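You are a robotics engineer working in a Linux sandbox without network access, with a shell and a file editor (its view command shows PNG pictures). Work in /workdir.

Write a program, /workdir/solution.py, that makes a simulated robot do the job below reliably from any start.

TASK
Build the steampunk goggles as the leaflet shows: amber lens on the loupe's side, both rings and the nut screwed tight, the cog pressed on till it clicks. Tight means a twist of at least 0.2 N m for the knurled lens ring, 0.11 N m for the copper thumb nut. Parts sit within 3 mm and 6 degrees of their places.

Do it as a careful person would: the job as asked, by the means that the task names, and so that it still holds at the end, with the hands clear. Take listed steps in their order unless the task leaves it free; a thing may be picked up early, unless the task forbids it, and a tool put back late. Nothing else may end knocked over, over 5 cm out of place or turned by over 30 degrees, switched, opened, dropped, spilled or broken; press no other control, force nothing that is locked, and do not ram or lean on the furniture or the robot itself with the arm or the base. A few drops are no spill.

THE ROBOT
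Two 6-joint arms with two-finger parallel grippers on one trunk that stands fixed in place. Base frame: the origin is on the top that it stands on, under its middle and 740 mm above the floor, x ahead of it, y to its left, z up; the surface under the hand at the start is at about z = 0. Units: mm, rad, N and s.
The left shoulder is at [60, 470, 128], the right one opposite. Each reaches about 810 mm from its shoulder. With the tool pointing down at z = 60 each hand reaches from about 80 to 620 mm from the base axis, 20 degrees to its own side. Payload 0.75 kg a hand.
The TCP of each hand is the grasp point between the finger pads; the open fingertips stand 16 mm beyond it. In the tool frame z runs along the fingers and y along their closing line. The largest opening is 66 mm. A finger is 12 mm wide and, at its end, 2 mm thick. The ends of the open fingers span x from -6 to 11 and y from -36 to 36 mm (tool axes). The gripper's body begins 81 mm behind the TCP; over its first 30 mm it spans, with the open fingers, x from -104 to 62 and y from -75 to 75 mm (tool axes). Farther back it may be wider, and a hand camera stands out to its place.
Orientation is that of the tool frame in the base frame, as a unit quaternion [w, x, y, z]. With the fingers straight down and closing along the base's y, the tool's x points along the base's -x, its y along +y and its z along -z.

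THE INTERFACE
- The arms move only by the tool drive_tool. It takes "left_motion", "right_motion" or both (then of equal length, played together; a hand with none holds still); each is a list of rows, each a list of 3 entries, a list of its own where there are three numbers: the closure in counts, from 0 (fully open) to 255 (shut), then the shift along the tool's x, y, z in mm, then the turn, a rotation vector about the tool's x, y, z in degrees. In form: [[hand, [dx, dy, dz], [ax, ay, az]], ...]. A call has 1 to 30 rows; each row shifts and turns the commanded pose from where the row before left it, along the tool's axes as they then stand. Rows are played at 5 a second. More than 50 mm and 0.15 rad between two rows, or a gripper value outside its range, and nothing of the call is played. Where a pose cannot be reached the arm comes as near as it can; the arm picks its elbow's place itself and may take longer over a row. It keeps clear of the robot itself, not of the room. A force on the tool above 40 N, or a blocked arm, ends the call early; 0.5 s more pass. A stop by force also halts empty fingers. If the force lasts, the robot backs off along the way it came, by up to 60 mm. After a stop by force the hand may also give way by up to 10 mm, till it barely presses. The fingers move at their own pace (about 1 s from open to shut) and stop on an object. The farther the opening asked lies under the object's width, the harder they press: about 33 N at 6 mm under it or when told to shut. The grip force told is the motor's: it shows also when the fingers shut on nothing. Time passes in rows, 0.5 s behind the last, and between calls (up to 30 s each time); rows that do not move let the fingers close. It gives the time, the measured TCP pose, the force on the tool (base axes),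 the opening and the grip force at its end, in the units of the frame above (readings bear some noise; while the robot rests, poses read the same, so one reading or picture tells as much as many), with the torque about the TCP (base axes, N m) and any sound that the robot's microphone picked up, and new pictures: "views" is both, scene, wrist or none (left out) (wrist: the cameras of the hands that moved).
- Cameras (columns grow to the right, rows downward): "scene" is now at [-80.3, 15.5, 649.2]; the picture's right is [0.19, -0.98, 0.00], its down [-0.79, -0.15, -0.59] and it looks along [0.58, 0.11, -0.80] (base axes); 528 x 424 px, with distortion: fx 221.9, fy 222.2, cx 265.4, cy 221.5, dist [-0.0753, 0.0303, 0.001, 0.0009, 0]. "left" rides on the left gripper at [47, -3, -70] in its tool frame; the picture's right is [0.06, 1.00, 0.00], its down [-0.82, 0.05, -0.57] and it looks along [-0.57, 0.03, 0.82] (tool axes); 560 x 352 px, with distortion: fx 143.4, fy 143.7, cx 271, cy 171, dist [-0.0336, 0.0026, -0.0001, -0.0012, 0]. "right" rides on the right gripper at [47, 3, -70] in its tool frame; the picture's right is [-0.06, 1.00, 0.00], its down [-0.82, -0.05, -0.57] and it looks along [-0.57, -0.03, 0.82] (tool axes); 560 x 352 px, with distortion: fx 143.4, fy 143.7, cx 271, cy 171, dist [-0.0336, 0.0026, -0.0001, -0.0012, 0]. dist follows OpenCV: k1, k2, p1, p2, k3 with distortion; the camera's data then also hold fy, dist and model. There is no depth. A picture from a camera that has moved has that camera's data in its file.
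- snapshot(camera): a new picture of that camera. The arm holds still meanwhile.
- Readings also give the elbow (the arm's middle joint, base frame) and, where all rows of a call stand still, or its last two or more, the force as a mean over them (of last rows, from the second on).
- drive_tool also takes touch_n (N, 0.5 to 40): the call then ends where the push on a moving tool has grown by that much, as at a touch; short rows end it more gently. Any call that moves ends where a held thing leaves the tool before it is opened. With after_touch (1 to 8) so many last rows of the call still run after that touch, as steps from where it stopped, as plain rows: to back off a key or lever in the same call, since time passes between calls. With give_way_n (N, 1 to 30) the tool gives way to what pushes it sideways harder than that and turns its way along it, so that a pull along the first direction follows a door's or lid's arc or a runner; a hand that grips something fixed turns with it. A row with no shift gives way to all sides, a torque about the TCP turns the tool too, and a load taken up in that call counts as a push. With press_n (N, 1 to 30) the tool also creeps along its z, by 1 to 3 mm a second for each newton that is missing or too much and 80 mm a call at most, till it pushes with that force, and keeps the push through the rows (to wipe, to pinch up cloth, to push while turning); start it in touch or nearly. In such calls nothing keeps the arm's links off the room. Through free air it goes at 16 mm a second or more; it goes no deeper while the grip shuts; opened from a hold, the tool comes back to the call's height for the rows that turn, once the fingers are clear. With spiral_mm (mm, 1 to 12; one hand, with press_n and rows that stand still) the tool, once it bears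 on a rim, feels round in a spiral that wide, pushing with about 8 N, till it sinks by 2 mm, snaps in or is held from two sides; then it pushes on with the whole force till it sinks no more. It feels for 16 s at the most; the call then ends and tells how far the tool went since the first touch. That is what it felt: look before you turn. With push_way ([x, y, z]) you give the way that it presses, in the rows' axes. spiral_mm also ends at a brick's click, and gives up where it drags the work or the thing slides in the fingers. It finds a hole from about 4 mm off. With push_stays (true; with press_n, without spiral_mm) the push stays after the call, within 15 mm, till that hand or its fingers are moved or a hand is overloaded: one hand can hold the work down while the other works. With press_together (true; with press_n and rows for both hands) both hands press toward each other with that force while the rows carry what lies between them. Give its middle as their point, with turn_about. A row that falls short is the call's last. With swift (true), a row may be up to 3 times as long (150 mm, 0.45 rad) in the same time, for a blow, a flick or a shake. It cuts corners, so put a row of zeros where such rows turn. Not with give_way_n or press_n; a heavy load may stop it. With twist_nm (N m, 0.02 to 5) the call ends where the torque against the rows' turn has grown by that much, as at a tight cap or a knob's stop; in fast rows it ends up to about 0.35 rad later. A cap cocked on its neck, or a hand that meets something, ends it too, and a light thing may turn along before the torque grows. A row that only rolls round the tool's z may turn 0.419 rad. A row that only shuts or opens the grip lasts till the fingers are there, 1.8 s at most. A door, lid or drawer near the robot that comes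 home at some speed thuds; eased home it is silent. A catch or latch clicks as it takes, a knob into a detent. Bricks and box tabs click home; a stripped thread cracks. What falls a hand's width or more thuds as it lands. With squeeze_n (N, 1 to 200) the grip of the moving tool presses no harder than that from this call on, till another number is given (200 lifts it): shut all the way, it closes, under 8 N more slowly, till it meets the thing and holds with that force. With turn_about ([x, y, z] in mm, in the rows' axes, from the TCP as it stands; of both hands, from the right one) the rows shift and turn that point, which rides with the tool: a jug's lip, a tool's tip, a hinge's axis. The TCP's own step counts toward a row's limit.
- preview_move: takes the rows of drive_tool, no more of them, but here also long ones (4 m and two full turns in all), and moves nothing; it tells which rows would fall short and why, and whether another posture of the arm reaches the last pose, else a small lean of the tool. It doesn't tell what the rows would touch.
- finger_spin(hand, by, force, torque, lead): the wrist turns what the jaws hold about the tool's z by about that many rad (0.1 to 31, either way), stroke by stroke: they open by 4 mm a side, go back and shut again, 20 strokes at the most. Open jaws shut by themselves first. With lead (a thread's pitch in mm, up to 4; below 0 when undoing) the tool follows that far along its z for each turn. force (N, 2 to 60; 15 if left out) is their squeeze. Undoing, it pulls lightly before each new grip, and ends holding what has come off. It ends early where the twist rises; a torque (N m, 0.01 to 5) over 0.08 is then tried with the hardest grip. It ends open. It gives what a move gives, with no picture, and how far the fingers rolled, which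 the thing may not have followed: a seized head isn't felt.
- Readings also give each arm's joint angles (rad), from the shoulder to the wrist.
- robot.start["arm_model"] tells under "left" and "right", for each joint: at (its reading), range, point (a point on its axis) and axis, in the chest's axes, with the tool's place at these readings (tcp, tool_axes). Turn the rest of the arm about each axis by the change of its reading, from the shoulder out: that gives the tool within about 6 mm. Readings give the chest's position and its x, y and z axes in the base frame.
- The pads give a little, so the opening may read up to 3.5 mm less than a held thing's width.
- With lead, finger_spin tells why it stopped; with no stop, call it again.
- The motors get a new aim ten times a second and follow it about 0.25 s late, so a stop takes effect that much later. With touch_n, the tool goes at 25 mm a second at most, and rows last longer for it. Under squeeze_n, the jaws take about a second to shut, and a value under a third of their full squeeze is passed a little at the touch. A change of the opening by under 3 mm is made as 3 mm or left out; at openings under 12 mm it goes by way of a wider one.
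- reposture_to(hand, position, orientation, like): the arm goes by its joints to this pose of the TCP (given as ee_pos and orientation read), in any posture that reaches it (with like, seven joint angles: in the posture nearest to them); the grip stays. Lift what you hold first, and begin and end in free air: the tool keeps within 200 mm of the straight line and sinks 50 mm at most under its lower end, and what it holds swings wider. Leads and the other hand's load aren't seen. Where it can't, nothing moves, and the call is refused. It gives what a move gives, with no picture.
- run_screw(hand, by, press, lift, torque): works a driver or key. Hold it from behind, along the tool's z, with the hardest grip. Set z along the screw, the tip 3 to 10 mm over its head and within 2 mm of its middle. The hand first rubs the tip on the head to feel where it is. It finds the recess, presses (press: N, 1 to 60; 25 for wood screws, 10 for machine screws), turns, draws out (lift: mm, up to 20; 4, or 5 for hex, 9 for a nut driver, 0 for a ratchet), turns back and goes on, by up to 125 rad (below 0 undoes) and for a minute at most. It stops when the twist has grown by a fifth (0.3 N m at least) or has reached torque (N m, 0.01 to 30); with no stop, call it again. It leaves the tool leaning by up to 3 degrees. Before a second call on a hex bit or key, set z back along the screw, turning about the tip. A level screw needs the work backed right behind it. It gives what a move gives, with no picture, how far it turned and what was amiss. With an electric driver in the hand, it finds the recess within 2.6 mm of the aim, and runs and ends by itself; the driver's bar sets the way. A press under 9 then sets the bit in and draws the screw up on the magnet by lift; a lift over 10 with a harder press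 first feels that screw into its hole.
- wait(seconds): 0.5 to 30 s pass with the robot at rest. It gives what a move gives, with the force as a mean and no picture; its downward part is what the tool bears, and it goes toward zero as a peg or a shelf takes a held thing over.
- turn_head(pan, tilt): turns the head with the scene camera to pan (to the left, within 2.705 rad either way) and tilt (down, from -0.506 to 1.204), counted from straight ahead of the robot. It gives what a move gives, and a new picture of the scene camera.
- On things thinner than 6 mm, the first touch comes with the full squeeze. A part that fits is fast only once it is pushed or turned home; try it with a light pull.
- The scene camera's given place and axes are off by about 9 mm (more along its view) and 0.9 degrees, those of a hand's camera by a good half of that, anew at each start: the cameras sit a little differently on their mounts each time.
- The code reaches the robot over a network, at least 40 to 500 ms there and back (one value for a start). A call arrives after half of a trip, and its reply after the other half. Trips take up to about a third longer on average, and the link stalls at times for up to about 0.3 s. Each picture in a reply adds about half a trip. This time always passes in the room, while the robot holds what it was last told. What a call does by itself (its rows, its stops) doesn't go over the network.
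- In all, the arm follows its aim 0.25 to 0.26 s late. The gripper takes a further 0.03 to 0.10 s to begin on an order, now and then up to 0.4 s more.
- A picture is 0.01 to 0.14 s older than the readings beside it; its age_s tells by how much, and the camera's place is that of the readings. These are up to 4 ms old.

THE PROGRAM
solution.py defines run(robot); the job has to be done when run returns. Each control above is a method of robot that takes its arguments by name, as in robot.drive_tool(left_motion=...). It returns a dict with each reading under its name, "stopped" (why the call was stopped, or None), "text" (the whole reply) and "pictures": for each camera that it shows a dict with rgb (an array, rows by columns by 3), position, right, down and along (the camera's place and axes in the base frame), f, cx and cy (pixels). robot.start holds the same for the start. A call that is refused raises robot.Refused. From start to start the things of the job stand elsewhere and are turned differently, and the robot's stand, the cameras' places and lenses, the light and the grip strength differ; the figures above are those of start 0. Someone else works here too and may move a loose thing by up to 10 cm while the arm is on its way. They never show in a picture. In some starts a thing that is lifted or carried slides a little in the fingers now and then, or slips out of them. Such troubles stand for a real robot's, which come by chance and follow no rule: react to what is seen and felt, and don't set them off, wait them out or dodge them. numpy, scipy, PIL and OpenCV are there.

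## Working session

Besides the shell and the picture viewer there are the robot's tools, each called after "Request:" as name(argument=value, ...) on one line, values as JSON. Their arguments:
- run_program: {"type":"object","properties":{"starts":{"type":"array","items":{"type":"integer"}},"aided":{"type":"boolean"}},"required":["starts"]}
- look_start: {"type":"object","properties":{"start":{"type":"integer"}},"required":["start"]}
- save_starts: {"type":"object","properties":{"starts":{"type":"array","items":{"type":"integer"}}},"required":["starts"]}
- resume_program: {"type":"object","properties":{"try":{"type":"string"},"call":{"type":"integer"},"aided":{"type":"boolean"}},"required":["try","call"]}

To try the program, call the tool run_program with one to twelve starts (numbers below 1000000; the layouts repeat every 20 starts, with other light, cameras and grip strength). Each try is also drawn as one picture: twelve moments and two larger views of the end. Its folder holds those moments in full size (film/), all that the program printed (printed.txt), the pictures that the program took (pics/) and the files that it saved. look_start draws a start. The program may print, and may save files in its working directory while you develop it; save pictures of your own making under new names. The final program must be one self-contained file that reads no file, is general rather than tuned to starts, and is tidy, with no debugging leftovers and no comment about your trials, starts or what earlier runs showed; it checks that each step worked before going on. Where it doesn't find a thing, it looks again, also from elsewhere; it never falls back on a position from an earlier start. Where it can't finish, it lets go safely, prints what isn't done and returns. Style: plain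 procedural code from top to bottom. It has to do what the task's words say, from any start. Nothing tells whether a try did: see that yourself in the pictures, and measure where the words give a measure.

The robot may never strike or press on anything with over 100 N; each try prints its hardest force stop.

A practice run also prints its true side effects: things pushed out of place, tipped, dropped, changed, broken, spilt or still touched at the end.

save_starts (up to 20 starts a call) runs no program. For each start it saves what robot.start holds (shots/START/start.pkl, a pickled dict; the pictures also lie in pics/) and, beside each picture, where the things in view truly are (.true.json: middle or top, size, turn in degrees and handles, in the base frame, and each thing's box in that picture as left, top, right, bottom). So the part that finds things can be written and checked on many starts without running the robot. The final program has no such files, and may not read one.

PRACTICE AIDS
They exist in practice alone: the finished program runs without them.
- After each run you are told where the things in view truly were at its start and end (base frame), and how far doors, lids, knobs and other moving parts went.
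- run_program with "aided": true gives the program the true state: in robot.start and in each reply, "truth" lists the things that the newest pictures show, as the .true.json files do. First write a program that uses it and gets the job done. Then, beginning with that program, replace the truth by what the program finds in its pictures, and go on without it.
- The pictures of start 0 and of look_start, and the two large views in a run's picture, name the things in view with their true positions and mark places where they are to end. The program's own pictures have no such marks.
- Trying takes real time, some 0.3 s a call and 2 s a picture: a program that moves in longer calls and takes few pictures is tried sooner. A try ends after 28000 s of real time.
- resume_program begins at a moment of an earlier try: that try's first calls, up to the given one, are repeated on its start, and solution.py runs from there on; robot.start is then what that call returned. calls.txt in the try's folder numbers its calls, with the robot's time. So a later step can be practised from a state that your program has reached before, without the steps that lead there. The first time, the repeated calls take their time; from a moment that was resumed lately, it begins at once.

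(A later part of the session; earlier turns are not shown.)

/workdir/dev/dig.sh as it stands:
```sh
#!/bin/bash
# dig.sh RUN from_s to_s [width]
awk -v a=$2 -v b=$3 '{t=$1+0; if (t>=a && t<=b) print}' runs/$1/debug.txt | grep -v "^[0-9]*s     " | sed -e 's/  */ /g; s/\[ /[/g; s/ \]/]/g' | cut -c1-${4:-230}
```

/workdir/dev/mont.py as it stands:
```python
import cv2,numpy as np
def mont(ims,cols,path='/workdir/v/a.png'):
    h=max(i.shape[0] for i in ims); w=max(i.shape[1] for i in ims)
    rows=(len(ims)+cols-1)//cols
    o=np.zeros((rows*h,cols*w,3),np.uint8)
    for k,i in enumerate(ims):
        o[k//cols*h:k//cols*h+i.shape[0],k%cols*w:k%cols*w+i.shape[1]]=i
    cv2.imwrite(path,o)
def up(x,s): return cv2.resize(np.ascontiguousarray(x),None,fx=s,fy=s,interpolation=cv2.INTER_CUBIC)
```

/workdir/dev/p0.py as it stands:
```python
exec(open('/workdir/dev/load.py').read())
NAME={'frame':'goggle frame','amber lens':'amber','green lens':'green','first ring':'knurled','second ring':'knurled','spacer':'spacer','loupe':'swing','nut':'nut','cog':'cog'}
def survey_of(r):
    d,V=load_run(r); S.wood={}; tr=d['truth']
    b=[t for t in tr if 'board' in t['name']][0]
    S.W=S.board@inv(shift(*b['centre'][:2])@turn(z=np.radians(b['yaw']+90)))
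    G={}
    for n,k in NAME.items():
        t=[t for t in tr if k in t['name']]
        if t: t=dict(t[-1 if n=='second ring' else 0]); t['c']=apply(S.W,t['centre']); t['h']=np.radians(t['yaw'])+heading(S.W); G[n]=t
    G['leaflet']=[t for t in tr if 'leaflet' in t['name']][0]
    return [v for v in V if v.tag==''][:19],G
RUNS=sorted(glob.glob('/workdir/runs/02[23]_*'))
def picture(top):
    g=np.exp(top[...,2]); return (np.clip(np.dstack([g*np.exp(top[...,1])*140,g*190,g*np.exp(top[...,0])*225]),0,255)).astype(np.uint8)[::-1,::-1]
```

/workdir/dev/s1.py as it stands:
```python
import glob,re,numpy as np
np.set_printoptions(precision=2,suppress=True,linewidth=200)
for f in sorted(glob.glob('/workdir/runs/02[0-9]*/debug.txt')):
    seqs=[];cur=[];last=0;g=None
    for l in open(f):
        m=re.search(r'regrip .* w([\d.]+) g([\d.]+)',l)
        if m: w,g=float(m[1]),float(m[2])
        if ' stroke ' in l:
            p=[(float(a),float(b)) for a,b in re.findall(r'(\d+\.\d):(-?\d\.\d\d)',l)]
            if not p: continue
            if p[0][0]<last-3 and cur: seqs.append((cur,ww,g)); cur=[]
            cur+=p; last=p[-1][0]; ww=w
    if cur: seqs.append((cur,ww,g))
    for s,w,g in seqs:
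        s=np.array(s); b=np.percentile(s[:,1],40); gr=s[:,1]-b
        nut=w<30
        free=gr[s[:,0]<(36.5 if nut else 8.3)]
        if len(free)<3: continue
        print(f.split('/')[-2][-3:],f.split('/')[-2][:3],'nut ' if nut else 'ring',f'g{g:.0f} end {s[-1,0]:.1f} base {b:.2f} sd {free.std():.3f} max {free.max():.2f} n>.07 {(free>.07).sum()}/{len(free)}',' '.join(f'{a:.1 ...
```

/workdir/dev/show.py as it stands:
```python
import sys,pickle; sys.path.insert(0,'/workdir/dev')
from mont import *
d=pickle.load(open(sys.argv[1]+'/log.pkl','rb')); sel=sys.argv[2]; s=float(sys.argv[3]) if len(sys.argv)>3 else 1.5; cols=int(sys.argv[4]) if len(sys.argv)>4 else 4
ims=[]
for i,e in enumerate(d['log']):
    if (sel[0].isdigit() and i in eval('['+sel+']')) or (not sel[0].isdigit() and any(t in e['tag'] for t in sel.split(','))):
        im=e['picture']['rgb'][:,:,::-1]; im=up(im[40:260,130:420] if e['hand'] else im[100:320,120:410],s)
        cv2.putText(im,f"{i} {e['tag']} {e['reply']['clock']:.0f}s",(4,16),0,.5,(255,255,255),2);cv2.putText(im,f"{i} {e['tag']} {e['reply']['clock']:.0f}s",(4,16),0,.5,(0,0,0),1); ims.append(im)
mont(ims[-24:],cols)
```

Request:
run_program(starts=[240,241,243,245,248,252,256,259])

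```text
start 240: the program ran to its end; ended at 1311 s after 899 calls; force stops 0; side effects: none; picture: runs/028_start240/film.png
truly, at the start (base frame, mm): goggle frame middle [297.0, 70.0, 38.0], turned -27.0 degrees; green goggle lens middle [289.0, -105.0, 15.0], turned -85.0 degrees; amber goggle lens middle [156.0, 218.0, 12.0], turned 171.0 degrees; black loupe spacer middle [397.0, -66.0, 7.0], turned -89.0 degrees; swing loupe middle [140.0, -99.0, 4.0], turned 28.0 degrees; knurled lens ring middle [226.0, 231.0, 16.0], turned 85.0 degrees; knurled lens ring middle [200.0, 338.0, 13.0], turned 43.0 degrees; copper thumb nut middle [299.0, -230.0, 16.0], turned 90.0 degrees; silver brow cog middle [236.0, -129.0, 16.0], turned -41.0 degrees; ball of twine middle [595.0, -655.0, 35.0], turned 90.0 degrees; goggles leaflet middle [556.0, 67.0, 133.0], turned -87.0 degrees; goggles project board middle [271.0, 14.0, 11.0], turned -87.0 degrees
truly, at the end (base frame, mm): goggle frame middle [244.0, 60.0, 38.0], turned -103.0 degrees; green goggle lens middle [253.0, 99.0, 41.0], turned -99.0 degrees; amber goggle lens middle [235.0, 21.0, 41.0], turned -160.0 degrees; black loupe spacer middle [247.0, -24.0, 37.0], turned -85.0 degrees; swing loupe middle [239.0, 2.0, 54.0], turned 106.0 degrees; knurled lens ring middle [235.0, 21.0, 41.0], turned -105.0 degrees; knurled lens ring middle [252.0, 99.0, 41.0], turned -129.0 degrees; copper thumb nut middle [247.0, -25.0, 65.0], turned 52.0 degrees; silver brow cog middle [258.0, 57.0, 47.0], turned -3.0 degrees; ball of twine middle [595.0, -655.0, 35.0], turned 90.0 degrees; tall glass middle [597.0, 703.0, 75.0], turned 90.0 degrees
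The goggles are built.

start 241: the program ran to its end; ended at 1257 s after 926 calls; force stops 0; side effects: none; picture: runs/028_start241/film.png
truly, at the start (base frame, mm): goggle frame middle [343.0, -124.0, 37.0], turned -170.0 degrees; green goggle lens middle [401.0, 174.0, 5.0], turned 49.0 degrees; amber goggle lens middle [244.0, 152.0, 14.0], turned -105.0 degrees; black loupe spacer middle [330.0, 67.0, 23.0], turned -156.0 degrees; swing loupe middle [234.0, -276.0, 13.0], turned -168.0 degrees; knurled lens ring middle [373.0, 276.0, 13.0], turned 66.0 degrees; knurled lens ring middle [154.0, 265.0, 13.0], turned 165.0 degrees; copper thumb nut middle [267.0, -350.0, 11.0], turned -7.0 degrees; silver brow cog middle [202.0, -34.0, 16.0], turned 118.0 degrees; goggles project board middle [270.0, -25.0, 11.0], turned -90.0 degrees; goggles leaflet middle [580.0, -25.0, 133.0], turned -90.0 degrees
truly, at the end (base frame, mm): goggle frame middle [256.0, 45.0, 38.0], turned -115.0 degrees; green goggle lens middle [272.0, 81.0, 41.0], turned -1.0 degrees; amber goggle lens middle [239.0, 9.0, 41.0], turned -147.0 degrees; black loupe spacer middle [240.0, -38.0, 37.0], turned 170.0 degrees; swing loupe middle [238.0, -11.0, 54.0], turned 94.0 degrees; knurled lens ring middle [238.0, 8.0, 41.0], turned 179.0 degrees; knurled lens ring middle [273.0, 81.0, 41.0], turned -76.0 degrees; copper thumb nut middle [240.0, -39.0, 65.0], turned -127.0 degrees; silver brow cog middle [269.0, 38.0, 47.0], turned -51.0 degrees; art brush middle [575.0, 649.0, 126.0], turned -162.0 degrees; art brush middle [582.0, 640.0, 125.0], turned -176.0 degrees; tall glass middle [596.0, 654.0, 75.0], turned 90.0 degrees; ball of twine middle [595.0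, -705.0, 35.0], turned 90.0 degrees
The goggles are built.

start 243: the program ran to its end; ended at 1525 s after 1105 calls; force stops 0; side effects: none; picture: runs/028_start243/film.png
truly, at the start (base frame, mm): goggle frame middle [357.0, 77.0, 37.0], turned -102.0 degrees; green goggle lens middle [381.0, 264.0, 10.0], turned 62.0 degrees; amber goggle lens middle [196.0, 267.0, 14.0], turned 102.0 degrees; black loupe spacer middle [277.0, -152.0, 22.0], turned -118.0 degrees; swing loupe middle [185.0, -33.0, 13.0], turned 0.0 degrees; knurled lens ring middle [354.0, 398.0, 13.0], turned 32.0 degrees; knurled lens ring middle [226.0, 38.0, 17.0], turned 39.0 degrees; copper thumb nut middle [281.0, -234.0, 16.0], turned -177.0 degrees; silver brow cog middle [244.0, -230.0, 16.0], turned -3.0 degrees; goggles project board middle [269.0, 75.0, 11.0], turned -91.0 degrees; goggles leaflet middle [557.0, 40.0, 133.0], turned -88.0 degrees
truly, at the end (base frame, mm): goggle frame middle [281.0, 55.0, 38.0], turned -92.0 degrees; green goggle lens middle [282.0, 94.0, 41.0], turned 142.0 degrees; amber goggle lens middle [279.0, 15.0, 41.0], turned 84.0 degrees; black loupe spacer middle [300.0, -28.0, 37.0], turned -41.0 degrees; swing loupe middle [287.0, -4.0, 54.0], turned 117.0 degrees; knurled lens ring middle [282.0, 95.0, 41.0], turned 135.0 degrees; knurled lens ring middle [279.0, 15.0, 41.0], turned 120.0 degrees; copper thumb nut middle [300.0, -28.0, 65.0], turned 163.0 degrees; silver brow cog middle [296.0, 54.0, 47.0], turned 39.0 degrees; ball of twine middle [595.0, -605.0, 35.0], turned 90.0 degrees; goggles project board middle [270.0, 77.0, 11.0], turned -91.0 degrees
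Trouble: the frame is not where it was.
Trouble: the frame is not where it was.
Trouble: the fingers missed the cog.
Trouble: the cog is not found.
The goggles are built.

start 245: the program ran to its end; ended at 994 s after 707 calls; force stops 0; side effects: none; picture: runs/028_start245/film.png
truly, at the start (base frame, mm): goggle frame middle [220.0, 25.0, 38.0], turned -90.0 degrees; green goggle lens middle [294.0, 89.0, 14.0], turned 162.0 degrees; amber goggle lens middle [205.0, 252.0, 14.0], turned -141.0 degrees; black loupe spacer middle [375.0, -5.0, 13.0], turned 142.0 degrees; swing loupe middle [183.0, -276.0, 13.0], turned 150.0 degrees; knurled lens ring middle [312.0, 283.0, 16.0], turned 40.0 degrees; knurled lens ring middle [104.0, 302.0, 13.0], turned 156.0 degrees; copper thumb nut middle [275.0, -265.0, 16.0], turned 145.0 degrees; silver brow cog middle [144.0, 77.0, 16.0], turned 120.0 degrees; goggles project board middle [220.0, 25.0, 11.0], turned -90.0 degrees; goggles leaflet middle [514.0, 97.0, 133.0], turned -92.0 degrees; art brush middle [532.0, 690.0, 125.0], turned -176.0 degrees; art brush middle [525.0, 699.0, 126.0], turned -162.0 degrees
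truly, at the end (base frame, mm): goggle frame middle [217.0, 25.0, 38.0], turned -94.0 degrees; green goggle lens middle [219.0, 65.0, 41.0], turned 139.0 degrees; amber goggle lens middle [214.0, -15.0, 41.0], turned -158.0 degrees; black loupe spacer middle [233.0, -59.0, 37.0], turned 127.0 degrees; swing loupe middle [223.0, -32.0, 54.0], turned 111.0 degrees; knurled lens ring middle [214.0, -15.0, 41.0], turned 147.0 degrees; knurled lens ring middle [219.0, 65.0, 41.0], turned -61.0 degrees; copper thumb nut middle [233.0, -58.0, 65.0], turned 115.0 degrees; silver brow cog middle [232.0, 24.0, 47.0], turned 172.0 degrees; ball of twine middle [545.0, -655.0, 35.0], turned 90.0 degrees; tall glass middle [546.0, 704.0, 75.0], turned 90.0 degrees; goggles leaflet middle [514.0, 97.0, 133.0], turned -92.0 degrees
The goggles are built.

start 248: the program ran to its end; ended at 1390 s after 912 calls; force stops 0; side effects: none; picture: runs/028_start248/film.png
truly, at the start (base frame, mm): goggle frame middle [270.0, -25.0, 37.0], turned 35.0 degrees; green goggle lens middle [317.0, -178.0, 14.0], turned -31.0 degrees; amber goggle lens middle [170.0, 105.0, 14.0], turned -90.0 degrees; black loupe spacer middle [347.0, -271.0, 13.0], turned -110.0 degrees; swing loupe middle [115.0, -198.0, 10.0], turned -85.0 degrees; knurled lens ring middle [317.0, 158.0, 16.0], turned 106.0 degrees; knurled lens ring middle [126.0, 248.0, 12.0], turned -47.0 degrees; copper thumb nut middle [260.0, -372.0, 16.0], turned -17.0 degrees; silver brow cog middle [199.0, -243.0, 16.0], turned 74.0 degrees; goggles leaflet middle [521.0, -130.0, 133.0], turned -90.0 degrees; goggles project board middle [220.0, -75.0, 11.0], turned -90.0 degrees
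truly, at the end (base frame, mm): goggle frame middle [243.0, 16.0, 38.0], turned -96.0 degrees; green goggle lens middle [248.0, 56.0, 41.0], turned -18.0 degrees; amber goggle lens middle [238.0, -23.0, 41.0], turned -162.0 degrees; black loupe spacer middle [255.0, -67.0, 37.0], turned -61.0 degrees; swing loupe middle [246.0, -42.0, 54.0], turned 109.0 degrees; knurled lens ring middle [247.0, 56.0, 41.0], turned -87.0 degrees; knurled lens ring middle [239.0, -23.0, 41.0], turned 144.0 degrees; copper thumb nut middle [256.0, -68.0, 65.0], turned -51.0 degrees; silver brow cog middle [258.0, 15.0, 47.0], turned 53.0 degrees; art brush middle [525.0, 599.0, 126.0], turned -162.0 degrees; art brush middle [532.0, 590.0, 125.0], turned -176.0 degrees; tall glass middle [546.0, 604.0, 75.0], turned 90.0 degrees; goggles project board middle [221.0, -75.0, 11.0], turned -90.0 degrees; goggles leaflet middle [521.0, -130.0, 133.0], turned -90.0 degrees
Trouble: the nut is not where it was.
The goggles are built.

start 252: the program ran to its end; ended at 983 s after 698 calls; force stops 0; side effects: none; picture: runs/028_start252/film.png
truly, at the start (base frame, mm): goggle frame middle [193.0, -15.0, 38.0], turned -32.0 degrees; green goggle lens middle [330.0, 219.0, 5.0], turned -64.0 degrees; amber goggle lens middle [131.0, 133.0, 15.0], turned -61.0 degrees; black loupe spacer middle [204.0, -126.0, 22.0], turned -178.0 degrees; swing loupe middle [125.0, -249.0, 13.0], turned -92.0 degrees; knurled lens ring middle [216.0, 343.0, 14.0], turned 129.0 degrees; knurled lens ring middle [104.0, 333.0, 16.0], turned -77.0 degrees; copper thumb nut middle [325.0, -262.0, 7.0], turned 137.0 degrees; silver brow cog middle [111.0, -127.0, 16.0], turned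 -166.0 degrees; goggles leaflet middle [473.0, 26.0, 133.0], turned -89.0 degrees; goggles project board middle [170.0, 25.0, 11.0], turned -90.0 degrees
truly, at the end (base frame, mm): goggle frame middle [213.0, 5.0, 38.0], turned -80.0 degrees; green goggle lens middle [206.0, 45.0, 41.0], turned -179.0 degrees; amber goggle lens middle [220.0, -34.0, 41.0], turned -54.0 degrees; black loupe spacer middle [249.0, -72.0, 37.0], turned -127.0 degrees; swing loupe middle [231.0, -50.0, 54.0], turned 129.0 degrees; knurled lens ring middle [220.0, -34.0, 41.0], turned -121.0 degrees; knurled lens ring middle [206.0, 45.0, 41.0], turned 139.0 degrees; copper thumb nut middle [249.0, -72.0, 65.0], turned 125.0 degrees; silver brow cog middle [228.0, 8.0, 47.0], turned -56.0 degrees; ball of twine middle [495.0, -655.0, 35.0], turned 90.0 degrees; tall glass middle [497.0, 703.0, 75.0], turned 90.0 degrees
The goggles are built.

start 256: the program ran to its end; ended at 1287 s after 829 calls; force stops 0; side effects: none; picture: runs/028_start256/film.png
truly, at the start (base frame, mm): goggle frame middle [249.0, -129.0, 38.0], turned 138.0 degrees; green goggle lens middle [335.0, 98.0, 10.0], turned 179.0 degrees; amber goggle lens middle [170.0, 155.0, 14.0], turned -90.0 degrees; black loupe spacer middle [318.0, 8.0, 22.0], turned 60.0 degrees; swing loupe middle [197.0, -308.0, 13.0], turned 131.0 degrees; knurled lens ring middle [287.0, 238.0, 16.0], turned -90.0 degrees; knurled lens ring middle [137.0, 246.0, 16.0], turned 149.0 degrees; copper thumb nut middle [296.0, -347.0, 11.0], turned 2.0 degrees; silver brow cog middle [110.0, -239.0, 11.0], turned -130.0 degrees; art brush middle [532.0, 640.0, 125.0], turned -176.0 degrees; art brush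 middle [525.0, 649.0, 126.0], turned -162.0 degrees; tall glass middle [546.0, 654.0, 75.0], turned 90.0 degrees; goggles leaflet middle [515.0, -62.0, 133.0], turned -93.0 degrees; goggles project board middle [220.0, -25.0, 11.0], turned -90.0 degrees
truly, at the end (base frame, mm): goggle frame middle [228.0, 39.0, 38.0], turned -101.0 degrees; green goggle lens middle [235.0, 78.0, 41.0], turned -98.0 degrees; amber goggle lens middle [220.0, 0.0, 41.0], turned -95.0 degrees; black loupe spacer middle [233.0, -46.0, 37.0], turned 86.0 degrees; swing loupe middle [225.0, -20.0, 54.0], turned 106.0 degrees; knurled lens ring middle [220.0, -1.0, 41.0], turned 57.0 degrees; knurled lens ring middle [235.0, 78.0, 41.0], turned -43.0 degrees; copper thumb nut middle [233.0, -46.0, 65.0], turned -136.0 degrees; silver brow cog middle [242.0, 36.0, 47.0], turned -104.0 degrees; art brush middle [525.0, 649.0, 126.0], turned -162.0 degrees; art brush middle [532.0, 640.0, 125.0], turned -176.0 degrees; tall glass middle [546.0, 654.0, 75.0], turned 90.0 degrees; ball of twine middle [545.0, -705.0, 35.0], turned 90.0 degrees
The goggles are built.

start 259: the program ran to its end; ended at 1074 s after 792 calls; force stops 0; side effects: none; picture: runs/028_start259/film.png
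truly, at the start (base frame, mm): goggle frame middle [281.0, -35.0, 37.0], turned 12.0 degrees; green goggle lens middle [330.0, 139.0, 11.0], turned 37.0 degrees; amber goggle lens middle [198.0, 78.0, 15.0], turned 140.0 degrees; black loupe spacer middle [327.0, -229.0, 13.0], turned 79.0 degrees; swing loupe middle [108.0, -217.0, 10.0], turned -39.0 degrees; knurled lens ring middle [328.0, 301.0, 12.0], turned -20.0 degrees; knurled lens ring middle [116.0, 168.0, 15.0], turned -4.0 degrees; copper thumb nut middle [330.0, -271.0, 9.0], turned -98.0 degrees; silver brow cog middle [150.0, -291.0, 16.0], turned -13.0 degrees; goggles leaflet middle [521.0, -58.0, 133.0], turned -90.0 degrees; goggles project board middle [220.0, -25.0, 11.0], turned -90.0 degrees; ball of twine middle [545.0, -705.0, 35.0], turned 90.0 degrees
truly, at the end (base frame, mm): goggle frame middle [247.0, 4.0, 38.0], turned -94.0 degrees; green goggle lens middle [250.0, 44.0, 41.0], turned -87.0 degrees; amber goggle lens middle [244.0, -36.0, 41.0], turned 100.0 degrees; black loupe spacer middle [263.0, -79.0, 37.0], turned 131.0 degrees; swing loupe middle [252.0, -54.0, 54.0], turned 112.0 degrees; knurled lens ring middle [244.0, -36.0, 41.0], turned 109.0 degrees; knurled lens ring middle [249.0, 44.0, 41.0], turned 170.0 degrees; copper thumb nut middle [263.0, -79.0, 65.0], turned -135.0 degrees; silver brow cog middle [262.0, 3.0, 47.0], turned 21.0 degrees; art brush middle [525.0, 649.0, 126.0], turned -162.0 degrees; art brush middle [532.0, 640.0, 125.0], turned -176.0 degrees; tall glass middle [547.0, 653.0, 75.0], turned 90.0 degrees; ball of twine middle [545.0, -705.0, 35.0], turned 90.0 degrees
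Trouble: the cog is not where it was.
The goggles are built.
```

```bash
cd /workdir; ls runs | tail -9; cp -r src src_028; for r in 240 241 243 245 248 252 256 259; do echo "== $r"; grep "PLAN\|TROUBLE\|DRAG\|POSTURE\|EASE\| loupe -\?[0-9]\|ROLLED" runs/028_start$r/debug.txt | sed -e 's/  */ /g' | cut -c1-150 | tr '\n' ';' | sed -e 's/PLAN //g'; echo; done
```

```text
027_start224
028_start240
028_start241
028_start243
028_start245
028_start248
028_start252
028_start256
028_start259
== 240
72s frame left 4.7 [241. 60. 10.] 0.0;137s amber lens left 3.9 seat 0.4;186s green lens right 3.0 seat 0.2;238s first ring left 0.1 seat 0.0;293s second ring left 1.2 seat 0.2;563s stroke 6.3:0.17 6.5:0.14 6.8:0.17 7.0:0.16 7.3:0.15 7.5:0.14 7.8:0.16 8.1:0.16 8.3:0.12 8.6:0.19 8.8:0.15 9.1:0.26 9.1:0.26 9.2:0.39 9.3:0.47 9.4;586s stroke 9.5:0.59 [ 5.03 -1.01 0.45] ROLLED 55.9;599s spacer right 5.8 seat 0.6;608s POSTURE 89 0.48;608s spacer right 3.2 [280.81 -30.81 16.9 ] 0.02;646s spacer right 4.4 [347.99 -2.01 10.51] 0.63;688s spacer right 0.3 seat 0.0;750s loupe right 2.7 seat 0.2;803s nut right 0.1 seat 0.0;1118s loupe -4.8 [-0.24 -0.14 0.12 0.09 -0.02 -6.06] 0.49;1147s EASE nut 1.5;1179s loupe -4.8 [-0.13 0.15 0.48 0.08 -0.13 -6.39] 0.46;1237s loupe 1.2 [ 0.02 0.01 -0.42 0.08 0.12 -0.26] 0.49;1237s cog right 0.9 seat 0.0;
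== 241
69s frame right 4.4 [254. 28. 10.] 0.0;131s amber lens left 1.1 seat 0.01;187s green lens left 1.0 seat 0.0;238s first ring left 0.6 seat 0.0;292s second ring left 1.3 seat 0.2;549s stroke 6.3:0.19 6.5:0.14 6.8:0.14 7.0:0.16 7.3:0.16 7.5:0.11 7.8:0.16 8.1:0.14 8.3:0.07 8.6:0.14 8.8:0.11 9.1:0.20 9.3:0.37 9.4:0.46 9.5:0.46 9.5;560s spacer left 0.3 seat 0.0;610s loupe right 0.9 seat 0.0;662s nut right 2.8 seat 0.2;675s POSTURE 88 0.44;675s nut right 4.4 [290. -41.53 11.31] 0.6;726s nut right 0.2 seat 0.0;769s cog right 2.0 [290. -40. 10.] 0.0;1078s loupe -3.2 [ 0.15 0.36 -0.49 0.03 0.11 -5.09] 0.55;1107s EASE nut 1.5;1138s loupe -3.2 [ 0.07 0.1 -0.1 0.11 0.05 -4.72] 0.58;1195s loupe 1.7 [-0.01 -0.2 -0.26 0.04 0.2 0.5 ] 0.54;1195s cog right 0.7 seat 0.0;
== 243
68s frame left 5.9 [293. 44. 10.] 0.0;121s amber lens left 1.0 seat 0.0;169s green lens left 2.2 seat 0.0;214s first ring left 0.3 seat 0.0;255s second ring left 0.5 seat 0.0;300s spacer right 0.8 [350. -40. 9.] 0.0;551s spacer right 0.3 seat 0.0;617s loupe right 1.9 seat 0.2;643s TROUBLE the frame is not where it was;738s loupe right 1.9 seat 0.2;777s TROUBLE the frame is not where it was;864s loupe right 2.0 seat 0.2;934s nut right 0.4 seat 0.0;1241s loupe 1.1 [ 0.06 -0.22 -0.34 0.1 0.24 -0.06] 0.4;1241s cog right 1.4 [350. 0. 9.] 0.0;1281s cog left 0.8 seat 0.0;1310s TROUBLE the fingers missed the cog;1381s TROUBLE the cog is not found;1455s cog left 0.7 seat 0.0;
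== 245
69s amber lens left 1.0 seat 0.0;133s green lens left 0.9 seat 0.0;173s first ring left 0.2 seat 0.0;220s second ring left 3.2 seat 0.4;503s spacer left 1.7 seat 0.2;569s loupe right 0.6 seat 0.0;617s nut right 0.0 seat 0.0;921s loupe -2.5 [-0.06 -0.15 0.02 0.13 0.11 -3.76] 0.4;921s cog left 1.6 seat 0.2;
== 248
76s frame left 4.7 [254. 28. 10.] 0.0;150s amber lens left 1.7 seat 0.0;195s green lens right 1.2 seat 0.0;256s first ring left 1.7 seat 0.2;323s second ring left 0.1 seat 0.0;623s spacer right 0.1 seat 0.0;689s DRAG loupe right 14.7 [ 136.23 -203.16 31.33] [ 171.23 -203.16 31.33] 0.0;809s loupe right 2.4 seat 0.2;875s nut right 0.0 seat 0.0;885s TROUBLE the nut is not where it was;967s nut right 0.0 seat 0.0;1323s loupe -1.5 [ 0.07 0.11 -0.13 0.06 0.04 -3.03] 0.42;1323s cog right 0.6 seat 0.0;
== 252
70s frame left 5.3 [215. 12. 10.] 0.0;122s amber lens left 2.7 seat 0.2;164s green lens left 1.6 seat 0.0;208s first ring left 0.7 seat 0.0;263s second ring left 3.5 seat 0.4;528s spacer right 0.1 seat 0.0;582s loupe right 1.1 seat 0.0;628s nut right 0.0 seat 0.0;912s loupe 1.7 [ 0.11 0.01 -0.29 -0.04 0.29 0.27] 0.51;912s cog right 1.9 seat 0.2;
== 256
78s frame right 4.6 [241. 28. 10.] 0.0;139s amber lens left 1.0 seat 0.0;196s green lens left 2.0 seat 0.0;253s first ring left 0.2 seat 0.0;312s second ring left 0.1 seat 0.0;606s stroke 6.3:0.14 6.5:0.21 6.8:0.12 7.0:0.18 7.3:0.19 7.5:0.13 7.8:0.16 8.1:0.16 8.3:0.15 8.6:0.16 8.8:0.17 9.1:0.25 9.1:0.30 9.2:0.38 9.3:0.44 9.4;619s spacer right 0.2 seat 0.0;676s loupe right 0.6 seat 0.0;743s nut right 4.9 [ 261.53 -120. 11.31] 0.83;800s nut right 0.1 seat 0.0;1157s loupe -0.2 [ 0.09 0.16 -0.34 0.05 0.12 -1.83] 0.44;1157s cog right 4.5 [ 260. -120. 10.] 0.4;1204s cog right 0.6 seat 0.0;
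== 259
66s frame left 4.7 [254. 12. 10.] 0.0;123s amber lens left 1.1 seat 0.0;166s green lens left 1.9 seat 0.0;209s first ring left 0.6 seat 0.0;264s second ring left 5.5 seat 0.6;526s spacer right 0.1 seat 0.0;581s loupe right 6.1 seat 0.6;637s nut right 0.7 seat 0.0;927s loupe -1.3 [-0.02 0.26 -0.33 0.02 0.06 -3. ] 0.47;927s cog right 0.5 seat 0.0;938s TROUBLE the cog is not where it was;1009s cog right 0.5 seat 0.0;
```

```bash
cd /workdir && sed -i 's#02\[0-9\]\*#028*#' dev/s1.py && python3 dev/s1.py | sort -k3,3 -s
```

```text
240 028 nut  g27 end 38.6 base 0.13 sd 0.029 max 0.07 n>.07 0/41 37.5:0.03 37.8:0.07 38.1:0.20 38.2:0.14 38.3:0.13 38.4:0.01 38.5:0.08 38.6:0.11
241 028 nut  g33 end 38.2 base 0.11 sd 0.034 max 0.08 n>.07 1/42 38.2:0.17 38.3:0.15 38.4:0.24 38.5:0.34 37.3:-0.05 37.6:0.05 37.9:0.03 38.2:0.30
243 028 nut  g34 end 38.7 base 0.13 sd 0.025 max 0.07 n>.07 1/42 37.4:-0.02 37.7:0.02 38.0:0.04 38.3:0.19 38.4:0.24 38.5:0.25 38.6:0.04 38.7:0.15
245 028 nut  g22 end 38.4 base 0.13 sd 0.024 max 0.03 n>.07 0/41 36.9:0.05 37.2:-0.01 37.5:0.00 37.8:0.03 38.1:0.11 38.2:0.17 38.3:0.13 38.4:0.19
248 028 nut  g26 end 38.8 base 0.11 sd 0.032 max 0.07 n>.07 0/41 37.5:0.02 37.8:0.03 38.1:0.07 38.4:0.23 38.5:0.22 38.6:0.00 38.7:0.15 38.8:0.16
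252 028 nut  g28 end 38.1 base 0.14 sd 0.034 max 0.07 n>.07 0/41 37.2:0.01 37.5:0.07 37.6:0.07 37.7:0.10 37.8:0.13 37.9:0.11 38.0:0.13 38.1:0.18
256 028 nut  g33 end 38.7 base 0.13 sd 0.026 max 0.06 n>.07 0/41 37.2:-0.04 37.5:0.00 37.8:0.04 38.1:0.06 38.4:0.20 38.5:0.18 38.6:0.11 38.7:0.17
259 028 nut  g29 end 38.4 base 0.11 sd 0.024 max 0.05 n>.07 0/41 36.9:0.03 37.2:0.01 37.5:0.01 37.8:0.04 38.1:0.11 38.2:0.15 38.3:0.14 38.4:0.24
240 028 ring g27 end 9.5 base 0.16 sd 0.035 max 0.06 n>.07 0/15 8.1:-0.00 8.3:-0.04 8.6:-0.04 8.8:-0.00 9.1:0.04 9.3:0.25 9.4:0.38 9.5:0.51
240 028 ring g27 end 9.5 base 0.16 sd 0.020 max 0.02 n>.07 0/15 8.8:-0.01 9.1:0.10 9.1:0.10 9.2:0.23 9.3:0.31 9.4:0.33 9.5:0.34 9.5:0.43
241 028 ring g33 end 9.4 base 0.15 sd 0.034 max 0.05 n>.07 0/17 8.5:-0.01 8.6:-0.05 8.9:0.02 9.1:0.24 9.2:0.26 9.3:0.29 9.4:0.25 9.4:0.59
241 028 ring g33 end 9.5 base 0.14 sd 0.026 max 0.05 n>.07 0/15 8.3:-0.07 8.6:0.00 8.8:-0.03 9.1:0.06 9.3:0.23 9.4:0.32 9.5:0.32 9.5:0.41
243 028 ring g33 end 9.4 base 0.14 sd 0.039 max 0.05 n>.07 0/15 8.5:-0.05 8.8:0.03 9.0:0.08 9.1:0.13 9.2:0.20 9.3:0.26 9.4:0.26 9.4:0.57
243 028 ring g33 end 10.0 base 0.18 sd 0.029 max 0.04 n>.07 0/15 8.8:-0.03 9.1:-0.04 9.3:-0.01 9.6:-0.01 9.8:0.21 9.9:0.30 10.0:0.29 10.0:0.48
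245 028 ring g22 end 10.3 base 0.12 sd 0.028 max 0.05 n>.07 0/15 9.6:-0.01 9.8:0.17 9.9:0.23 10.0:0.22 10.0:0.17 10.1:0.33 10.2:0.34 10.3:0.47
245 028 ring g22 end 10.2 base 0.15 sd 0.028 max 0.05 n>.07 0/15 9.3:-0.00 9.6:-0.01 9.8:0.21 9.9:0.27 10.0:0.32 10.0:0.08 10.1:0.32 10.2:0.37
248 028 ring g26 end 9.5 base 0.16 sd 0.022 max 0.03 n>.07 0/15 8.8:-0.04 9.1:0.07 9.1:0.09 9.2:0.15 9.3:0.21 9.4:0.36 9.5:0.32 9.5:0.46
248 028 ring g27 end 9.5 base 0.14 sd 0.034 max 0.05 n>.07 0/16 8.6:0.01 8.8:0.02 9.1:0.12 9.2:0.21 9.3:0.25 9.3:0.28 9.4:0.31 9.5:0.43
252 028 ring g28 end 9.5 base 0.13 sd 0.042 max 0.06 n>.07 0/16 8.6:-0.06 8.9:-0.04 9.1:0.21 9.2:0.20 9.3:0.29 9.4:0.31 9.4:0.38 9.5:0.59
252 028 ring g28 end 9.4 base 0.18 sd 0.032 max 0.05 n>.07 0/16 8.4:-0.01 8.6:-0.05 8.9:-0.02 9.1:0.19 9.2:0.26 9.3:0.31 9.4:0.34 9.4:0.36
256 028 ring g32 end 9.5 base 0.14 sd 0.030 max 0.06 n>.07 0/15 8.0:0.05 8.3:-0.01 8.5:0.06 8.8:0.00 9.0:0.07 9.3:0.33 9.4:0.38 9.5:0.66
256 028 ring g33 end 9.5 base 0.16 sd 0.026 max 0.05 n>.07 0/15 8.8:0.01 9.1:0.09 9.1:0.14 9.2:0.22 9.3:0.28 9.4:0.32 9.5:0.34 9.5:0.56
259 028 ring g29 end 9.4 base 0.16 sd 0.018 max 0.02 n>.07 0/15 8.5:-0.07 8.8:0.00 9.0:0.12 9.1:0.15 9.2:0.27 9.3:0.34 9.4:0.31 9.4:0.59
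259 028 ring g29 end 9.5 base 0.14 sd 0.023 max 0.03 n>.07 0/16 8.6:-0.03 8.8:0.04 9.1:0.16 9.2:0.18 9.3:0.27 9.3:0.33 9.4:0.32 9.5:0.31
```

```bash
cd /workdir && dev/dig.sh 028_start243 600 935 210 | grep -v calib; dev/dig.sh 028_start243 1241 1530 230 | grep -v calib
```

```text
613s lowered -1.6 [0.67 0.18 1.56] F[4.4 8. -0.1] M[-0.14 0.03 0.11] w12.7 g33.4 []
617s frame 0.6 [0.23 -0.4 0.71 0.08 -0.15 0.03] 0.52
617s seated spacer [0.35 -0.53 0.02 -0.69 -1.08 -0.] 0.46
617s PLAN loupe right 1.9 seat 0.2
626s loupe seen [-0.28 -0.15 -0.64 -0.69 -0.46 0.01] 0.53
632s gripped [-0.44 0.29 0.34] F[0.1 -1.5 2.1] M[-0.04 -0.07 0.17] w12.7 g32.7 []
632s held loupe [-0.01 0.01 -0.21 0.02 -0.62 -0.47] 0.35/2 0.38/0 0.36/2 0.30/2
640s held loupe [-0.11 0.17 -0.15 0.11 -0.45 4.84] 0.60/4 0.44/6 0.34/5 0.33/8
640s frame 0.6 [0.05 0.05 -0.17 0.21 -0.11 0.03] 0.41
640s frame 2 [0.05 0.05 -0.17 0.22 -0.11 0.04] 0.41
640s frame 5 [0.05 0.05 -0.17 0.22 -0.11 0.04] 0.41
643s held loupe [-0.19 0.1 -0.15 0.01 -0.32 4.78] 0.55/3 0.38/3 0.40/4 0.38/7
643s frame 0.6 [-0.08 0.18 0.08 -0.01 0. -0.07] 0.21
643s frame 2 [0.01 0.23 0.06 0. 0. -0.15] 0.22
643s frame 5 [9.62 -3.8 -0.04 -0.01 -0.04 3.44] 0.13
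643s TROUBLE the frame is not where it was
651s held loupe [0.38 0.11 -0.02 0.03 -0.36 4.65] 0.44/4 0.38/3 0.36/4 0.31/6
664s set down -1.7 F[-0.4 -1.4 6.3] M[0.08 -0.12 0.13] w12.4 g32.7 []
738s FOUND {'fra': (290, 53, 10, 0), 'lou': (170, -33, 10, 0), 'nut': (297, -233, 9, 0), 'cog': (259, -229, 9, 8)}
738s PLAN loupe right 1.9 seat 0.2
758s loupe seen [0.07 -0.31 -0.89 -0.05 -0.96 -0.25] 0.56
765s gripped [0.25 1.36 0.88] F[0.5 -2.6 2.2] M[0. -0.1 0.1] w12.7 g33.2 []
766s held loupe [0.65 0.08 -0.01 0.11 -0.42 -2.07] 0.43/2 0.39/1 0.37/2 0.34/4
773s held loupe [0.09 0.1 -0.15 0.1 -0.61 -1.39] 0.56/2 0.44/1 0.41/3 0.35/4
773s frame 0.6 [0.22 -0.74 -0.29 0.06 -0.1 0.08] 0.4
773s frame 2 [0.19 -0.79 -0.32 0.03 -0.11 0.12] 0.4
773s frame 5 [0.18 -0.79 -0.32 0.03 -0.11 0.12] 0.4
777s held loupe [0.17 0.19 -0.11 0.13 -0.5 -1.15] 0.50/2 0.41/1 0.43/3 0.40/6
777s frame 0.6 [0.25 0.37 0.03 -0.01 0.02 0.13] 0.14
777s frame 2 [0.47 0.49 0.02 -0. 0.01 0.03] 0.15
777s frame 5 [6.6 -3.63 0.11 -0.02 0.09 6.88] 0.11
777s TROUBLE the frame is not where it was
785s held loupe [0.66 -0.02 0.01 0.09 -0.42 -1.97] 0.42/2 0.38/1 0.36/1 0.34/2
792s set down -1.4 F[-3.5 -7.4 3.2] M[0.16 -0.01 0.09] w12.4 g33.2 []
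864s FOUND {'fra': (290, 53, 10, 0), 'lou': (171, -32, 10, 0), 'nut': (297, -231, 10, 8), 'cog': (259, -228, 8, 13)}
864s PLAN loupe right 2.0 seat 0.2
883s loupe seen [-0. -0.12 -0.46 -0.16 -0.9 0.52] 0.57
886s gripped [-0.76 1.18 1.02] F[2.4 1.6 4.7] M[-0.22 -0.09 0.18] w12.5 g32.9 []
888s held loupe [0.62 -0.02 -0.09 0.27 -0.62 -4.63] 0.43/5 0.37/2 0.37/2 0.38/3
894s held loupe [-1.33 0.17 2.75 0.14 -0.06 -5.56] 0.40/1 0.61/6 0.58/10 0.40/7
894s frame 0.6 [0.52 0.04 0.6 0.18 -0.03 0.12] 0.44
894s frame 2 [0.55 0.05 0.57 0.18 -0.07 0.12] 0.44
894s frame 5 [0.55 0.05 0.57 0.19 -0.07 0.13] 0.44
899s held loupe [-0.13 -0.01 -0.08 0.04 -0.13 -0.28] 0.53/0 0.42/3 0.40/4 0.39/5
899s frame 0.6 [-0.26 0.29 0.27 -0.03 -0.02 -0.08] 0.32
899s frame 2 [-0.83 0.36 0.26 -0.03 -0.01 0.23] 0.31
899s frame 5 [6.46 -6.07 0.01 0.02 0.01 11.52] 0.16
903s hover [-0.27 0.38 0.9]
910s lowered 13.7 [-0.4 -1.05 -13.65] F[0.1 -0.2 6.7] M[-0.23 0.04 0.08] w12.4 g32.8 []
914s held loupe [-0.14 0. -0.05 0.02 -0.04 -0.45] 0.52/0 0.44/3 0.41/3 0.40/6
914s frame 0.6 [-0.2 0.04 0.41 -0.04 -0.02 0.01] 0.27
914s frame 2 [-0.66 0.09 0.28 -0.03 -0.01 0.31] 0.28
914s frame 5 [12.04 -0.06 0.03 0. -0. 4.02] 0.14
915s hover [-0.1 -0.38 -0.84]
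929s lowered -1.1 [0.7 -0.19 1.13] F[3.3 8.1 1.7] M[-0.1 0.1 0.13] w12.4 g32.9 []
934s frame 0.6 [-0.06 -0.37 0.64 0.13 0.09 -0.07] 0.4
934s frame 2 [-0.02 -0.42 0.68 0.1 0.09 -0.1] 0.4
934s frame 5 [-0.04 -0.41 0.68 0.1 0.09 -0.08] 0.4
934s seated loupe [-0.57 -0.07 0.01 -0.28 4.44 0.4] 0.47
934s PLAN nut right 0.4 seat 0.0
1241s frame 0.6 [0.54 -0.38 1.12 -0.01 -0.05 -0.08] 0.47
1241s frame 2 [0.56 -0.4 1.13 -0.02 -0.05 -0.07] 0.47
1241s frame 5 [0.56 -0.4 1.13 -0.03 -0.05 -0.07] 0.48
1241s loupe 1.1 [0.06 -0.22 -0.34 0.1 0.24 -0.06] 0.4
1241s PLAN cog right 1.4 [350. 0. 9.] 0.0
1252s cog seen [0.91 0.95 1.26 -3.25 -1.13 -0.01] 0.49
1260s gripped [0.16 -0.38 -0.97] F[-1.7 -3. 3.6] M[0.03 0.05 0.08] w13.0 g32.6 []
1261s held cog [0. 0. 0. -0. -0. -0.]
1268s held cog [0. 0. 0. -0. -0. -0.]
1277s set down -0.3 F[-1. -1. 7.4] M[-0.03 -0.05 0.18] w13.0 g32.9 []
1281s PLAN cog left 0.8 seat 0.0
1294s cog seen [0.24 0.8 0.06 0.3 0.11 -0.01] 0.49
1310s gripped [0.8 -1.31 2.69] F[-2.1 2.9 0.6] M[-0.08 -0.01 0.02] w20.4 g32.8 []
1310s TROUBLE the fingers missed the cog
1381s FOUND {'fra': (290, 54, 10, 0), 'cog': None}
1381s TROUBLE the cog is not found
1455s FOUND {'fra': (290, 54, 10, 0), 'cog': (352, -2, 9, 0)}
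1455s PLAN cog left 0.7 seat 0.0
1479s cog seen [-2.65 1.48 0.3 0.16 0.05 0.] 0.36
1487s gripped [-0.25 0.85 -0.02] F[-0.2 -0.3 0.1] M[-0.08 0.04 0.01] w12.9 g33.1 []
1488s held cog [-0. -0. 0. 0. -0. 0.]
1492s held cog [-0. -0. 0. 0. -0. 0.]
1492s frame 0.6 [0.3 0.06 0.48 0.04 0.04 -0.17] 0.52
1494s held cog [-0. -0. 0. 0. -0. 0.]
1494s frame 0.6 [-0.22 0.29 0.83 0.13 -0.04 0.03] 0.46
1494s frame 2 [-0.24 0.31 0.84 0.13 -0.02 0.03] 0.46
1494s frame 5 [-0.23 0.31 0.84 0.14 -0.02 0.03] 0.46
1497s hover [-0.07 0.21 -0.83]
1506s lowered -1.3 [0.18 -0.12 1.28] F[-4.2 7. 1.4] M[-0.08 -0.01 0.12] w12.8 g33.4 []
1510s press 7:3.9/-2.4 10:13.1/-2.7 13:16.0/-3.6heard: snap
1515s frame 0.6 [0.07 0.2 0.93 0.15 -0.04 0.06] 0.46
1515s frame 2 [0.08 0.21 0.94 0.16 -0.05 0.06] 0.46
1515s frame 5 [0.08 0.22 0.94 0.16 -0.05 0.06] 0.46
1515s seated cog [0.15 -0.2 -0.11 0.01 -0.31 -0.] 0.6
```

```bash
cd /workdir && python3 dev/show.py runs/028_start243 "loupe put" 1.5 4
```

```text
(no output)
```

View /workdir/v/a.png

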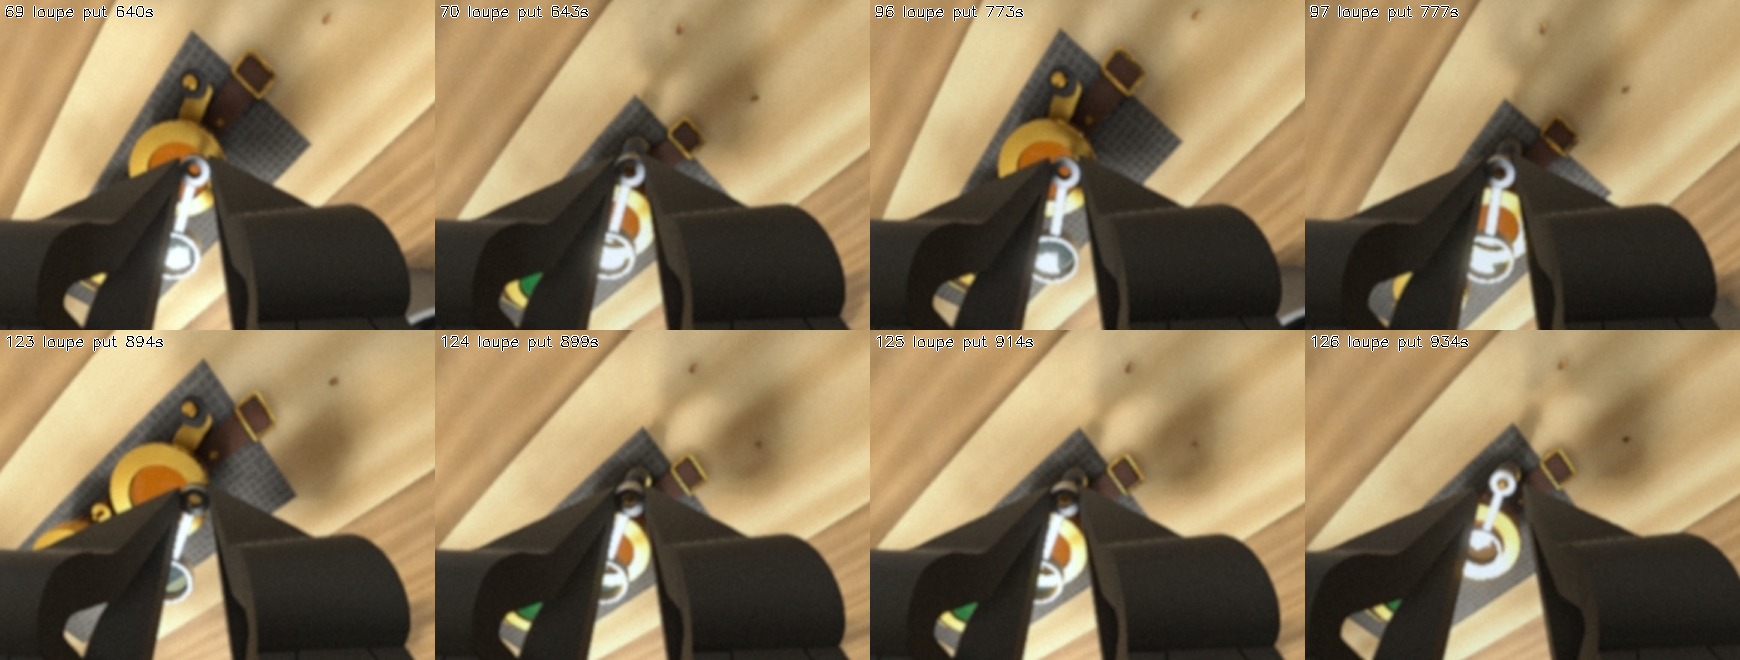

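```bash
cd /workdir && awk '$1+0>=1380 && $1+0<=1456' runs/028_start243/debug.txt | grep -v calib | sed -e 's/  */ /g'; echo; for r in 240 241 243 245 248 252 256 259; do grep "seated loupe" runs/028_start$r/debug.txt | sed -e 's/  */ /g';  grep " stroke [123][0-9]\.\| stroke 1.3" runs/028_start$r/debug.txt | sed -e 's/  */ /g' | sed -e 's/.*\[/[/' | tr '\n' ' '; echo; done
```

```text
1381s frame [289.66 53.95 10.53] 0.26 0.15
1381s frame [289.74 53.89 10.63] 0.47 0.15
1381s frame [288.4 68.93 11.03] 0.1 0.11
1381s frame [286.89 68.42 11.58] 0.14 0.11
1381s frame [290.71 126.78 9.49] 0.08 0.07
1381s frame [286.32 133.52 10.53] 0.17 0.04
1381s frame [287.81 78. 10.81] 0.1 0.09
1381s frame [287.32 65.24 9.84] 0.15 0.12
1381s cog [351.92 -3.93 6.81] 0.28 0.13
1381s cog [222.52 -38.28 18.12] 0.33 0.05
1381s cog [146.93 518.63 0.06] 0.23 0.0
1381s cog [ 60. -92. 0.] 0.0 -0.0
1381s cog [ 0. 378. 0.] 0.0 -0.0
1381s FOUND {'fra': (290, 54, 10, 0), 'cog': None}
1381s TROUBLE the cog is not found
1455s frame [289.66 53.87 10.91] 0.35 0.14
1455s frame [289.66 53.85 10.74] 0.54 0.14
1455s frame [283.58 133.19 11. ] 0.19 0.06
1455s frame [280.02 132.29 10.59] 0.19 0.05
1455s frame [286.77 -25.33 9.78] 0.21 0.04
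1455s frame [285.85 -25.56 10.21] 0.17 0.04
1455s frame [307.09 36.08 8.24] 0.09 0.08
1455s frame [300.98 51.99 11.12] 0.29 0.04
1455s cog [351.81 -1.2 8.43] 0.33 0.2
1455s cog [160.7 423.33 -0.31] 0.25 -0.0
1455s cog [588.82 263.14 -0.78] 0.22 -0.02
1455s cog [ 90. -30. 0.] 0.0 -0.0
1455s cog [88. 22. 0.] 0.0 -0.0
1455s FOUND {'fra': (290, 54, 10, 0), 'cog': (352, -2, 9, 0)}
1455s PLAN cog left 0.7 seat 0.0

803s seated loupe [ 0.37 -0.02 0.97 -1.1 -2.7 -3.15] 0.53
[-0.56 0.19 3.43] 20.6 [-0.58 1.6 2.24] 20.6 [-0.79 0.62 1.77] 21.0 [-0.55 0.56 2.57] 20.6 [0.17 0.04 2.65] 21.0 [ 2.33 -0.07 2.54] 20.4 [-1.46 2.81 0.88] 20.2 
662s seated loupe [-0.09 0.01 -1.06 0.25 4.42 -2.02] 0.71
[ 0.76 -0.11 0.52] 20.3 [0.8 0.52 3.19] 20.3 [0.57 0.76 2.83] 20.9 [0.69 0.57 3.69] 20.3 [0.4 1.79 2.05] 20.9 [1.78 0.99 2.47] 20.6 [ 1.07 -0.62 2.23] 20.3 
934s seated loupe [-0.57 -0.07 0.01 -0.28 4.44 0.4 ] 0.47
[-0.26 -0.74 1.56] 20.6 [ 0.29 -0.8 -0.05] 20.6 [ 0.22 -0.92 1.24] 20.7 [-0.26 -1.35 1.48] 20.4 [-0.34 -0.9 0.94] 20.8 [ 0.41 -1.24 0.7 ] 20.4 [ 0.08 -0.65 -0.29] 20.4 
617s seated loupe [ 0.15 0.11 1.25 -1.53 -2.65 -1.58] 0.57
[-0.25 -0.23 1.74] 20.5 [ 0.29 -0.53 0.33] 20.5 [0.47 0.35 1.21] 21.1 [-0.44 -0.65 -0.77] 20.3 [-0.08 0.07 0.05] 21.1 [-0.42 -0.43 1.2 ] 20.8 
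875s seated loupe [-0.53 0.34 0. -0.4 4.02 -0.66] 0.57
[-0.24 -0.54 1.2 ] 20.8 [-0.18 0.44 0.96] 20.6 [0.63 0.37 0.62] 20.8 [ 0.25 -0.02 1.34] 20.6 [-0.21 -0.07 1.22] 20.8 [0.7 0.37 0.26] 20.6 [-0.52 -0.45 -0.43] 20.4 
628s seated loupe [-0.77 -0.68 0.49 -0.13 1.32 3.44] 0.6
[ 0.12 -0.72 0.55] 20.5 [ 0.62 -0.62 0.79] 20.1 [ 0.98 -0.37 0.41] 20.9 [0.45 0.63 1.74] 20.5 [ 0.14 -0.37 1.42] 20.9 [-0.44 -0.36 1.59] 20.5 
743s seated loupe [-0.29 0.21 0.15 0.32 2.66 1.27] 0.71
[-0.05 0.1 1.06] 20.7 [-0.35 -0.23 0.66] 20.7 [0.42 0.3 1.06] 20.6 [-0.58 1.34 1.69] 20.7 [0.12 1.62 2.52] 20.4 [1.75 0.47 2.88] 20.2 [-0.77 -0.63 0.19] 20.2 
637s seated loupe [-0.34 0.03 -0.03 -1.39 4.17 -0.67] 0.78
[ 0.11 -1.6 1.11] 20.5 [ 0.73 -0.85 0.69] 20.2 [0.86 0.07 0.64] 20.9 [0.91 0.74 1.03] 20.5 [-0.51 -0.14 0.79] 20.9 [-0.43 -1.49 0.32] 20.5 
```

```bash
cd /workdir && python3 dev/show.py runs/028_start243 "cog take" 2 3; cat dev/p6.py
```

```text
exec(open('/workdir/dev/p0.py').read())
import sys
RUNS=sorted(RUNS,key=lambda r:int(r.split('start')[-1]))
for n in map(int,sys.argv[1:]):
    V,G=survey_of(RUNS[n-100]); S.parts=new_parts(); S.frame=S.parts['frame']; L={}
    def say(_,name,p,q,c): L.setdefault(name,[]).append((q+c,q,p))
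    t0=time.time(); find_parts(V); out=[]
    for k,p in S.parts.items():
        if p.pose is None: out.append(k+' NONE'); continue
        T=p.pose; c=apply(T,[p.middle,0,p.height/2]); t=min([G[k]]+([G['first ring'],G['second ring']] if 'ring' in k else []),key=lambda t:norm(t['c']-c)); d=c-t['c']
        others=[m for m,q,x in L[k] if norm(x-T[:3,3])>25 and not('ring' in k and min(norm(x-G[r]['c']) for r in('first ring','second ring'))<15)]
        bad=norm(d[:2])>2.5 or abs(d[2])>1.6 or abs(np.degrees(np.arccos(T[2,2]))-t['tilt'])>4.5 or (k in('frame','loupe') and abs(wrap(heading(T)-t['h']-(k=='frame')*np.pi/2))>.05)
        out.append(f"{k[:3]} {max(L[k],key=lambda l:l[0])[0]:.2f}/{max(others,default=0):.2f}"+(f" **d{d} t{np.degrees(np.arccos(T[2,2])):.0f}/{t['tilt']}**" if bad else ''))
    print(n,' '.join(out),round(time.time()-t0,1),flush=True)
```

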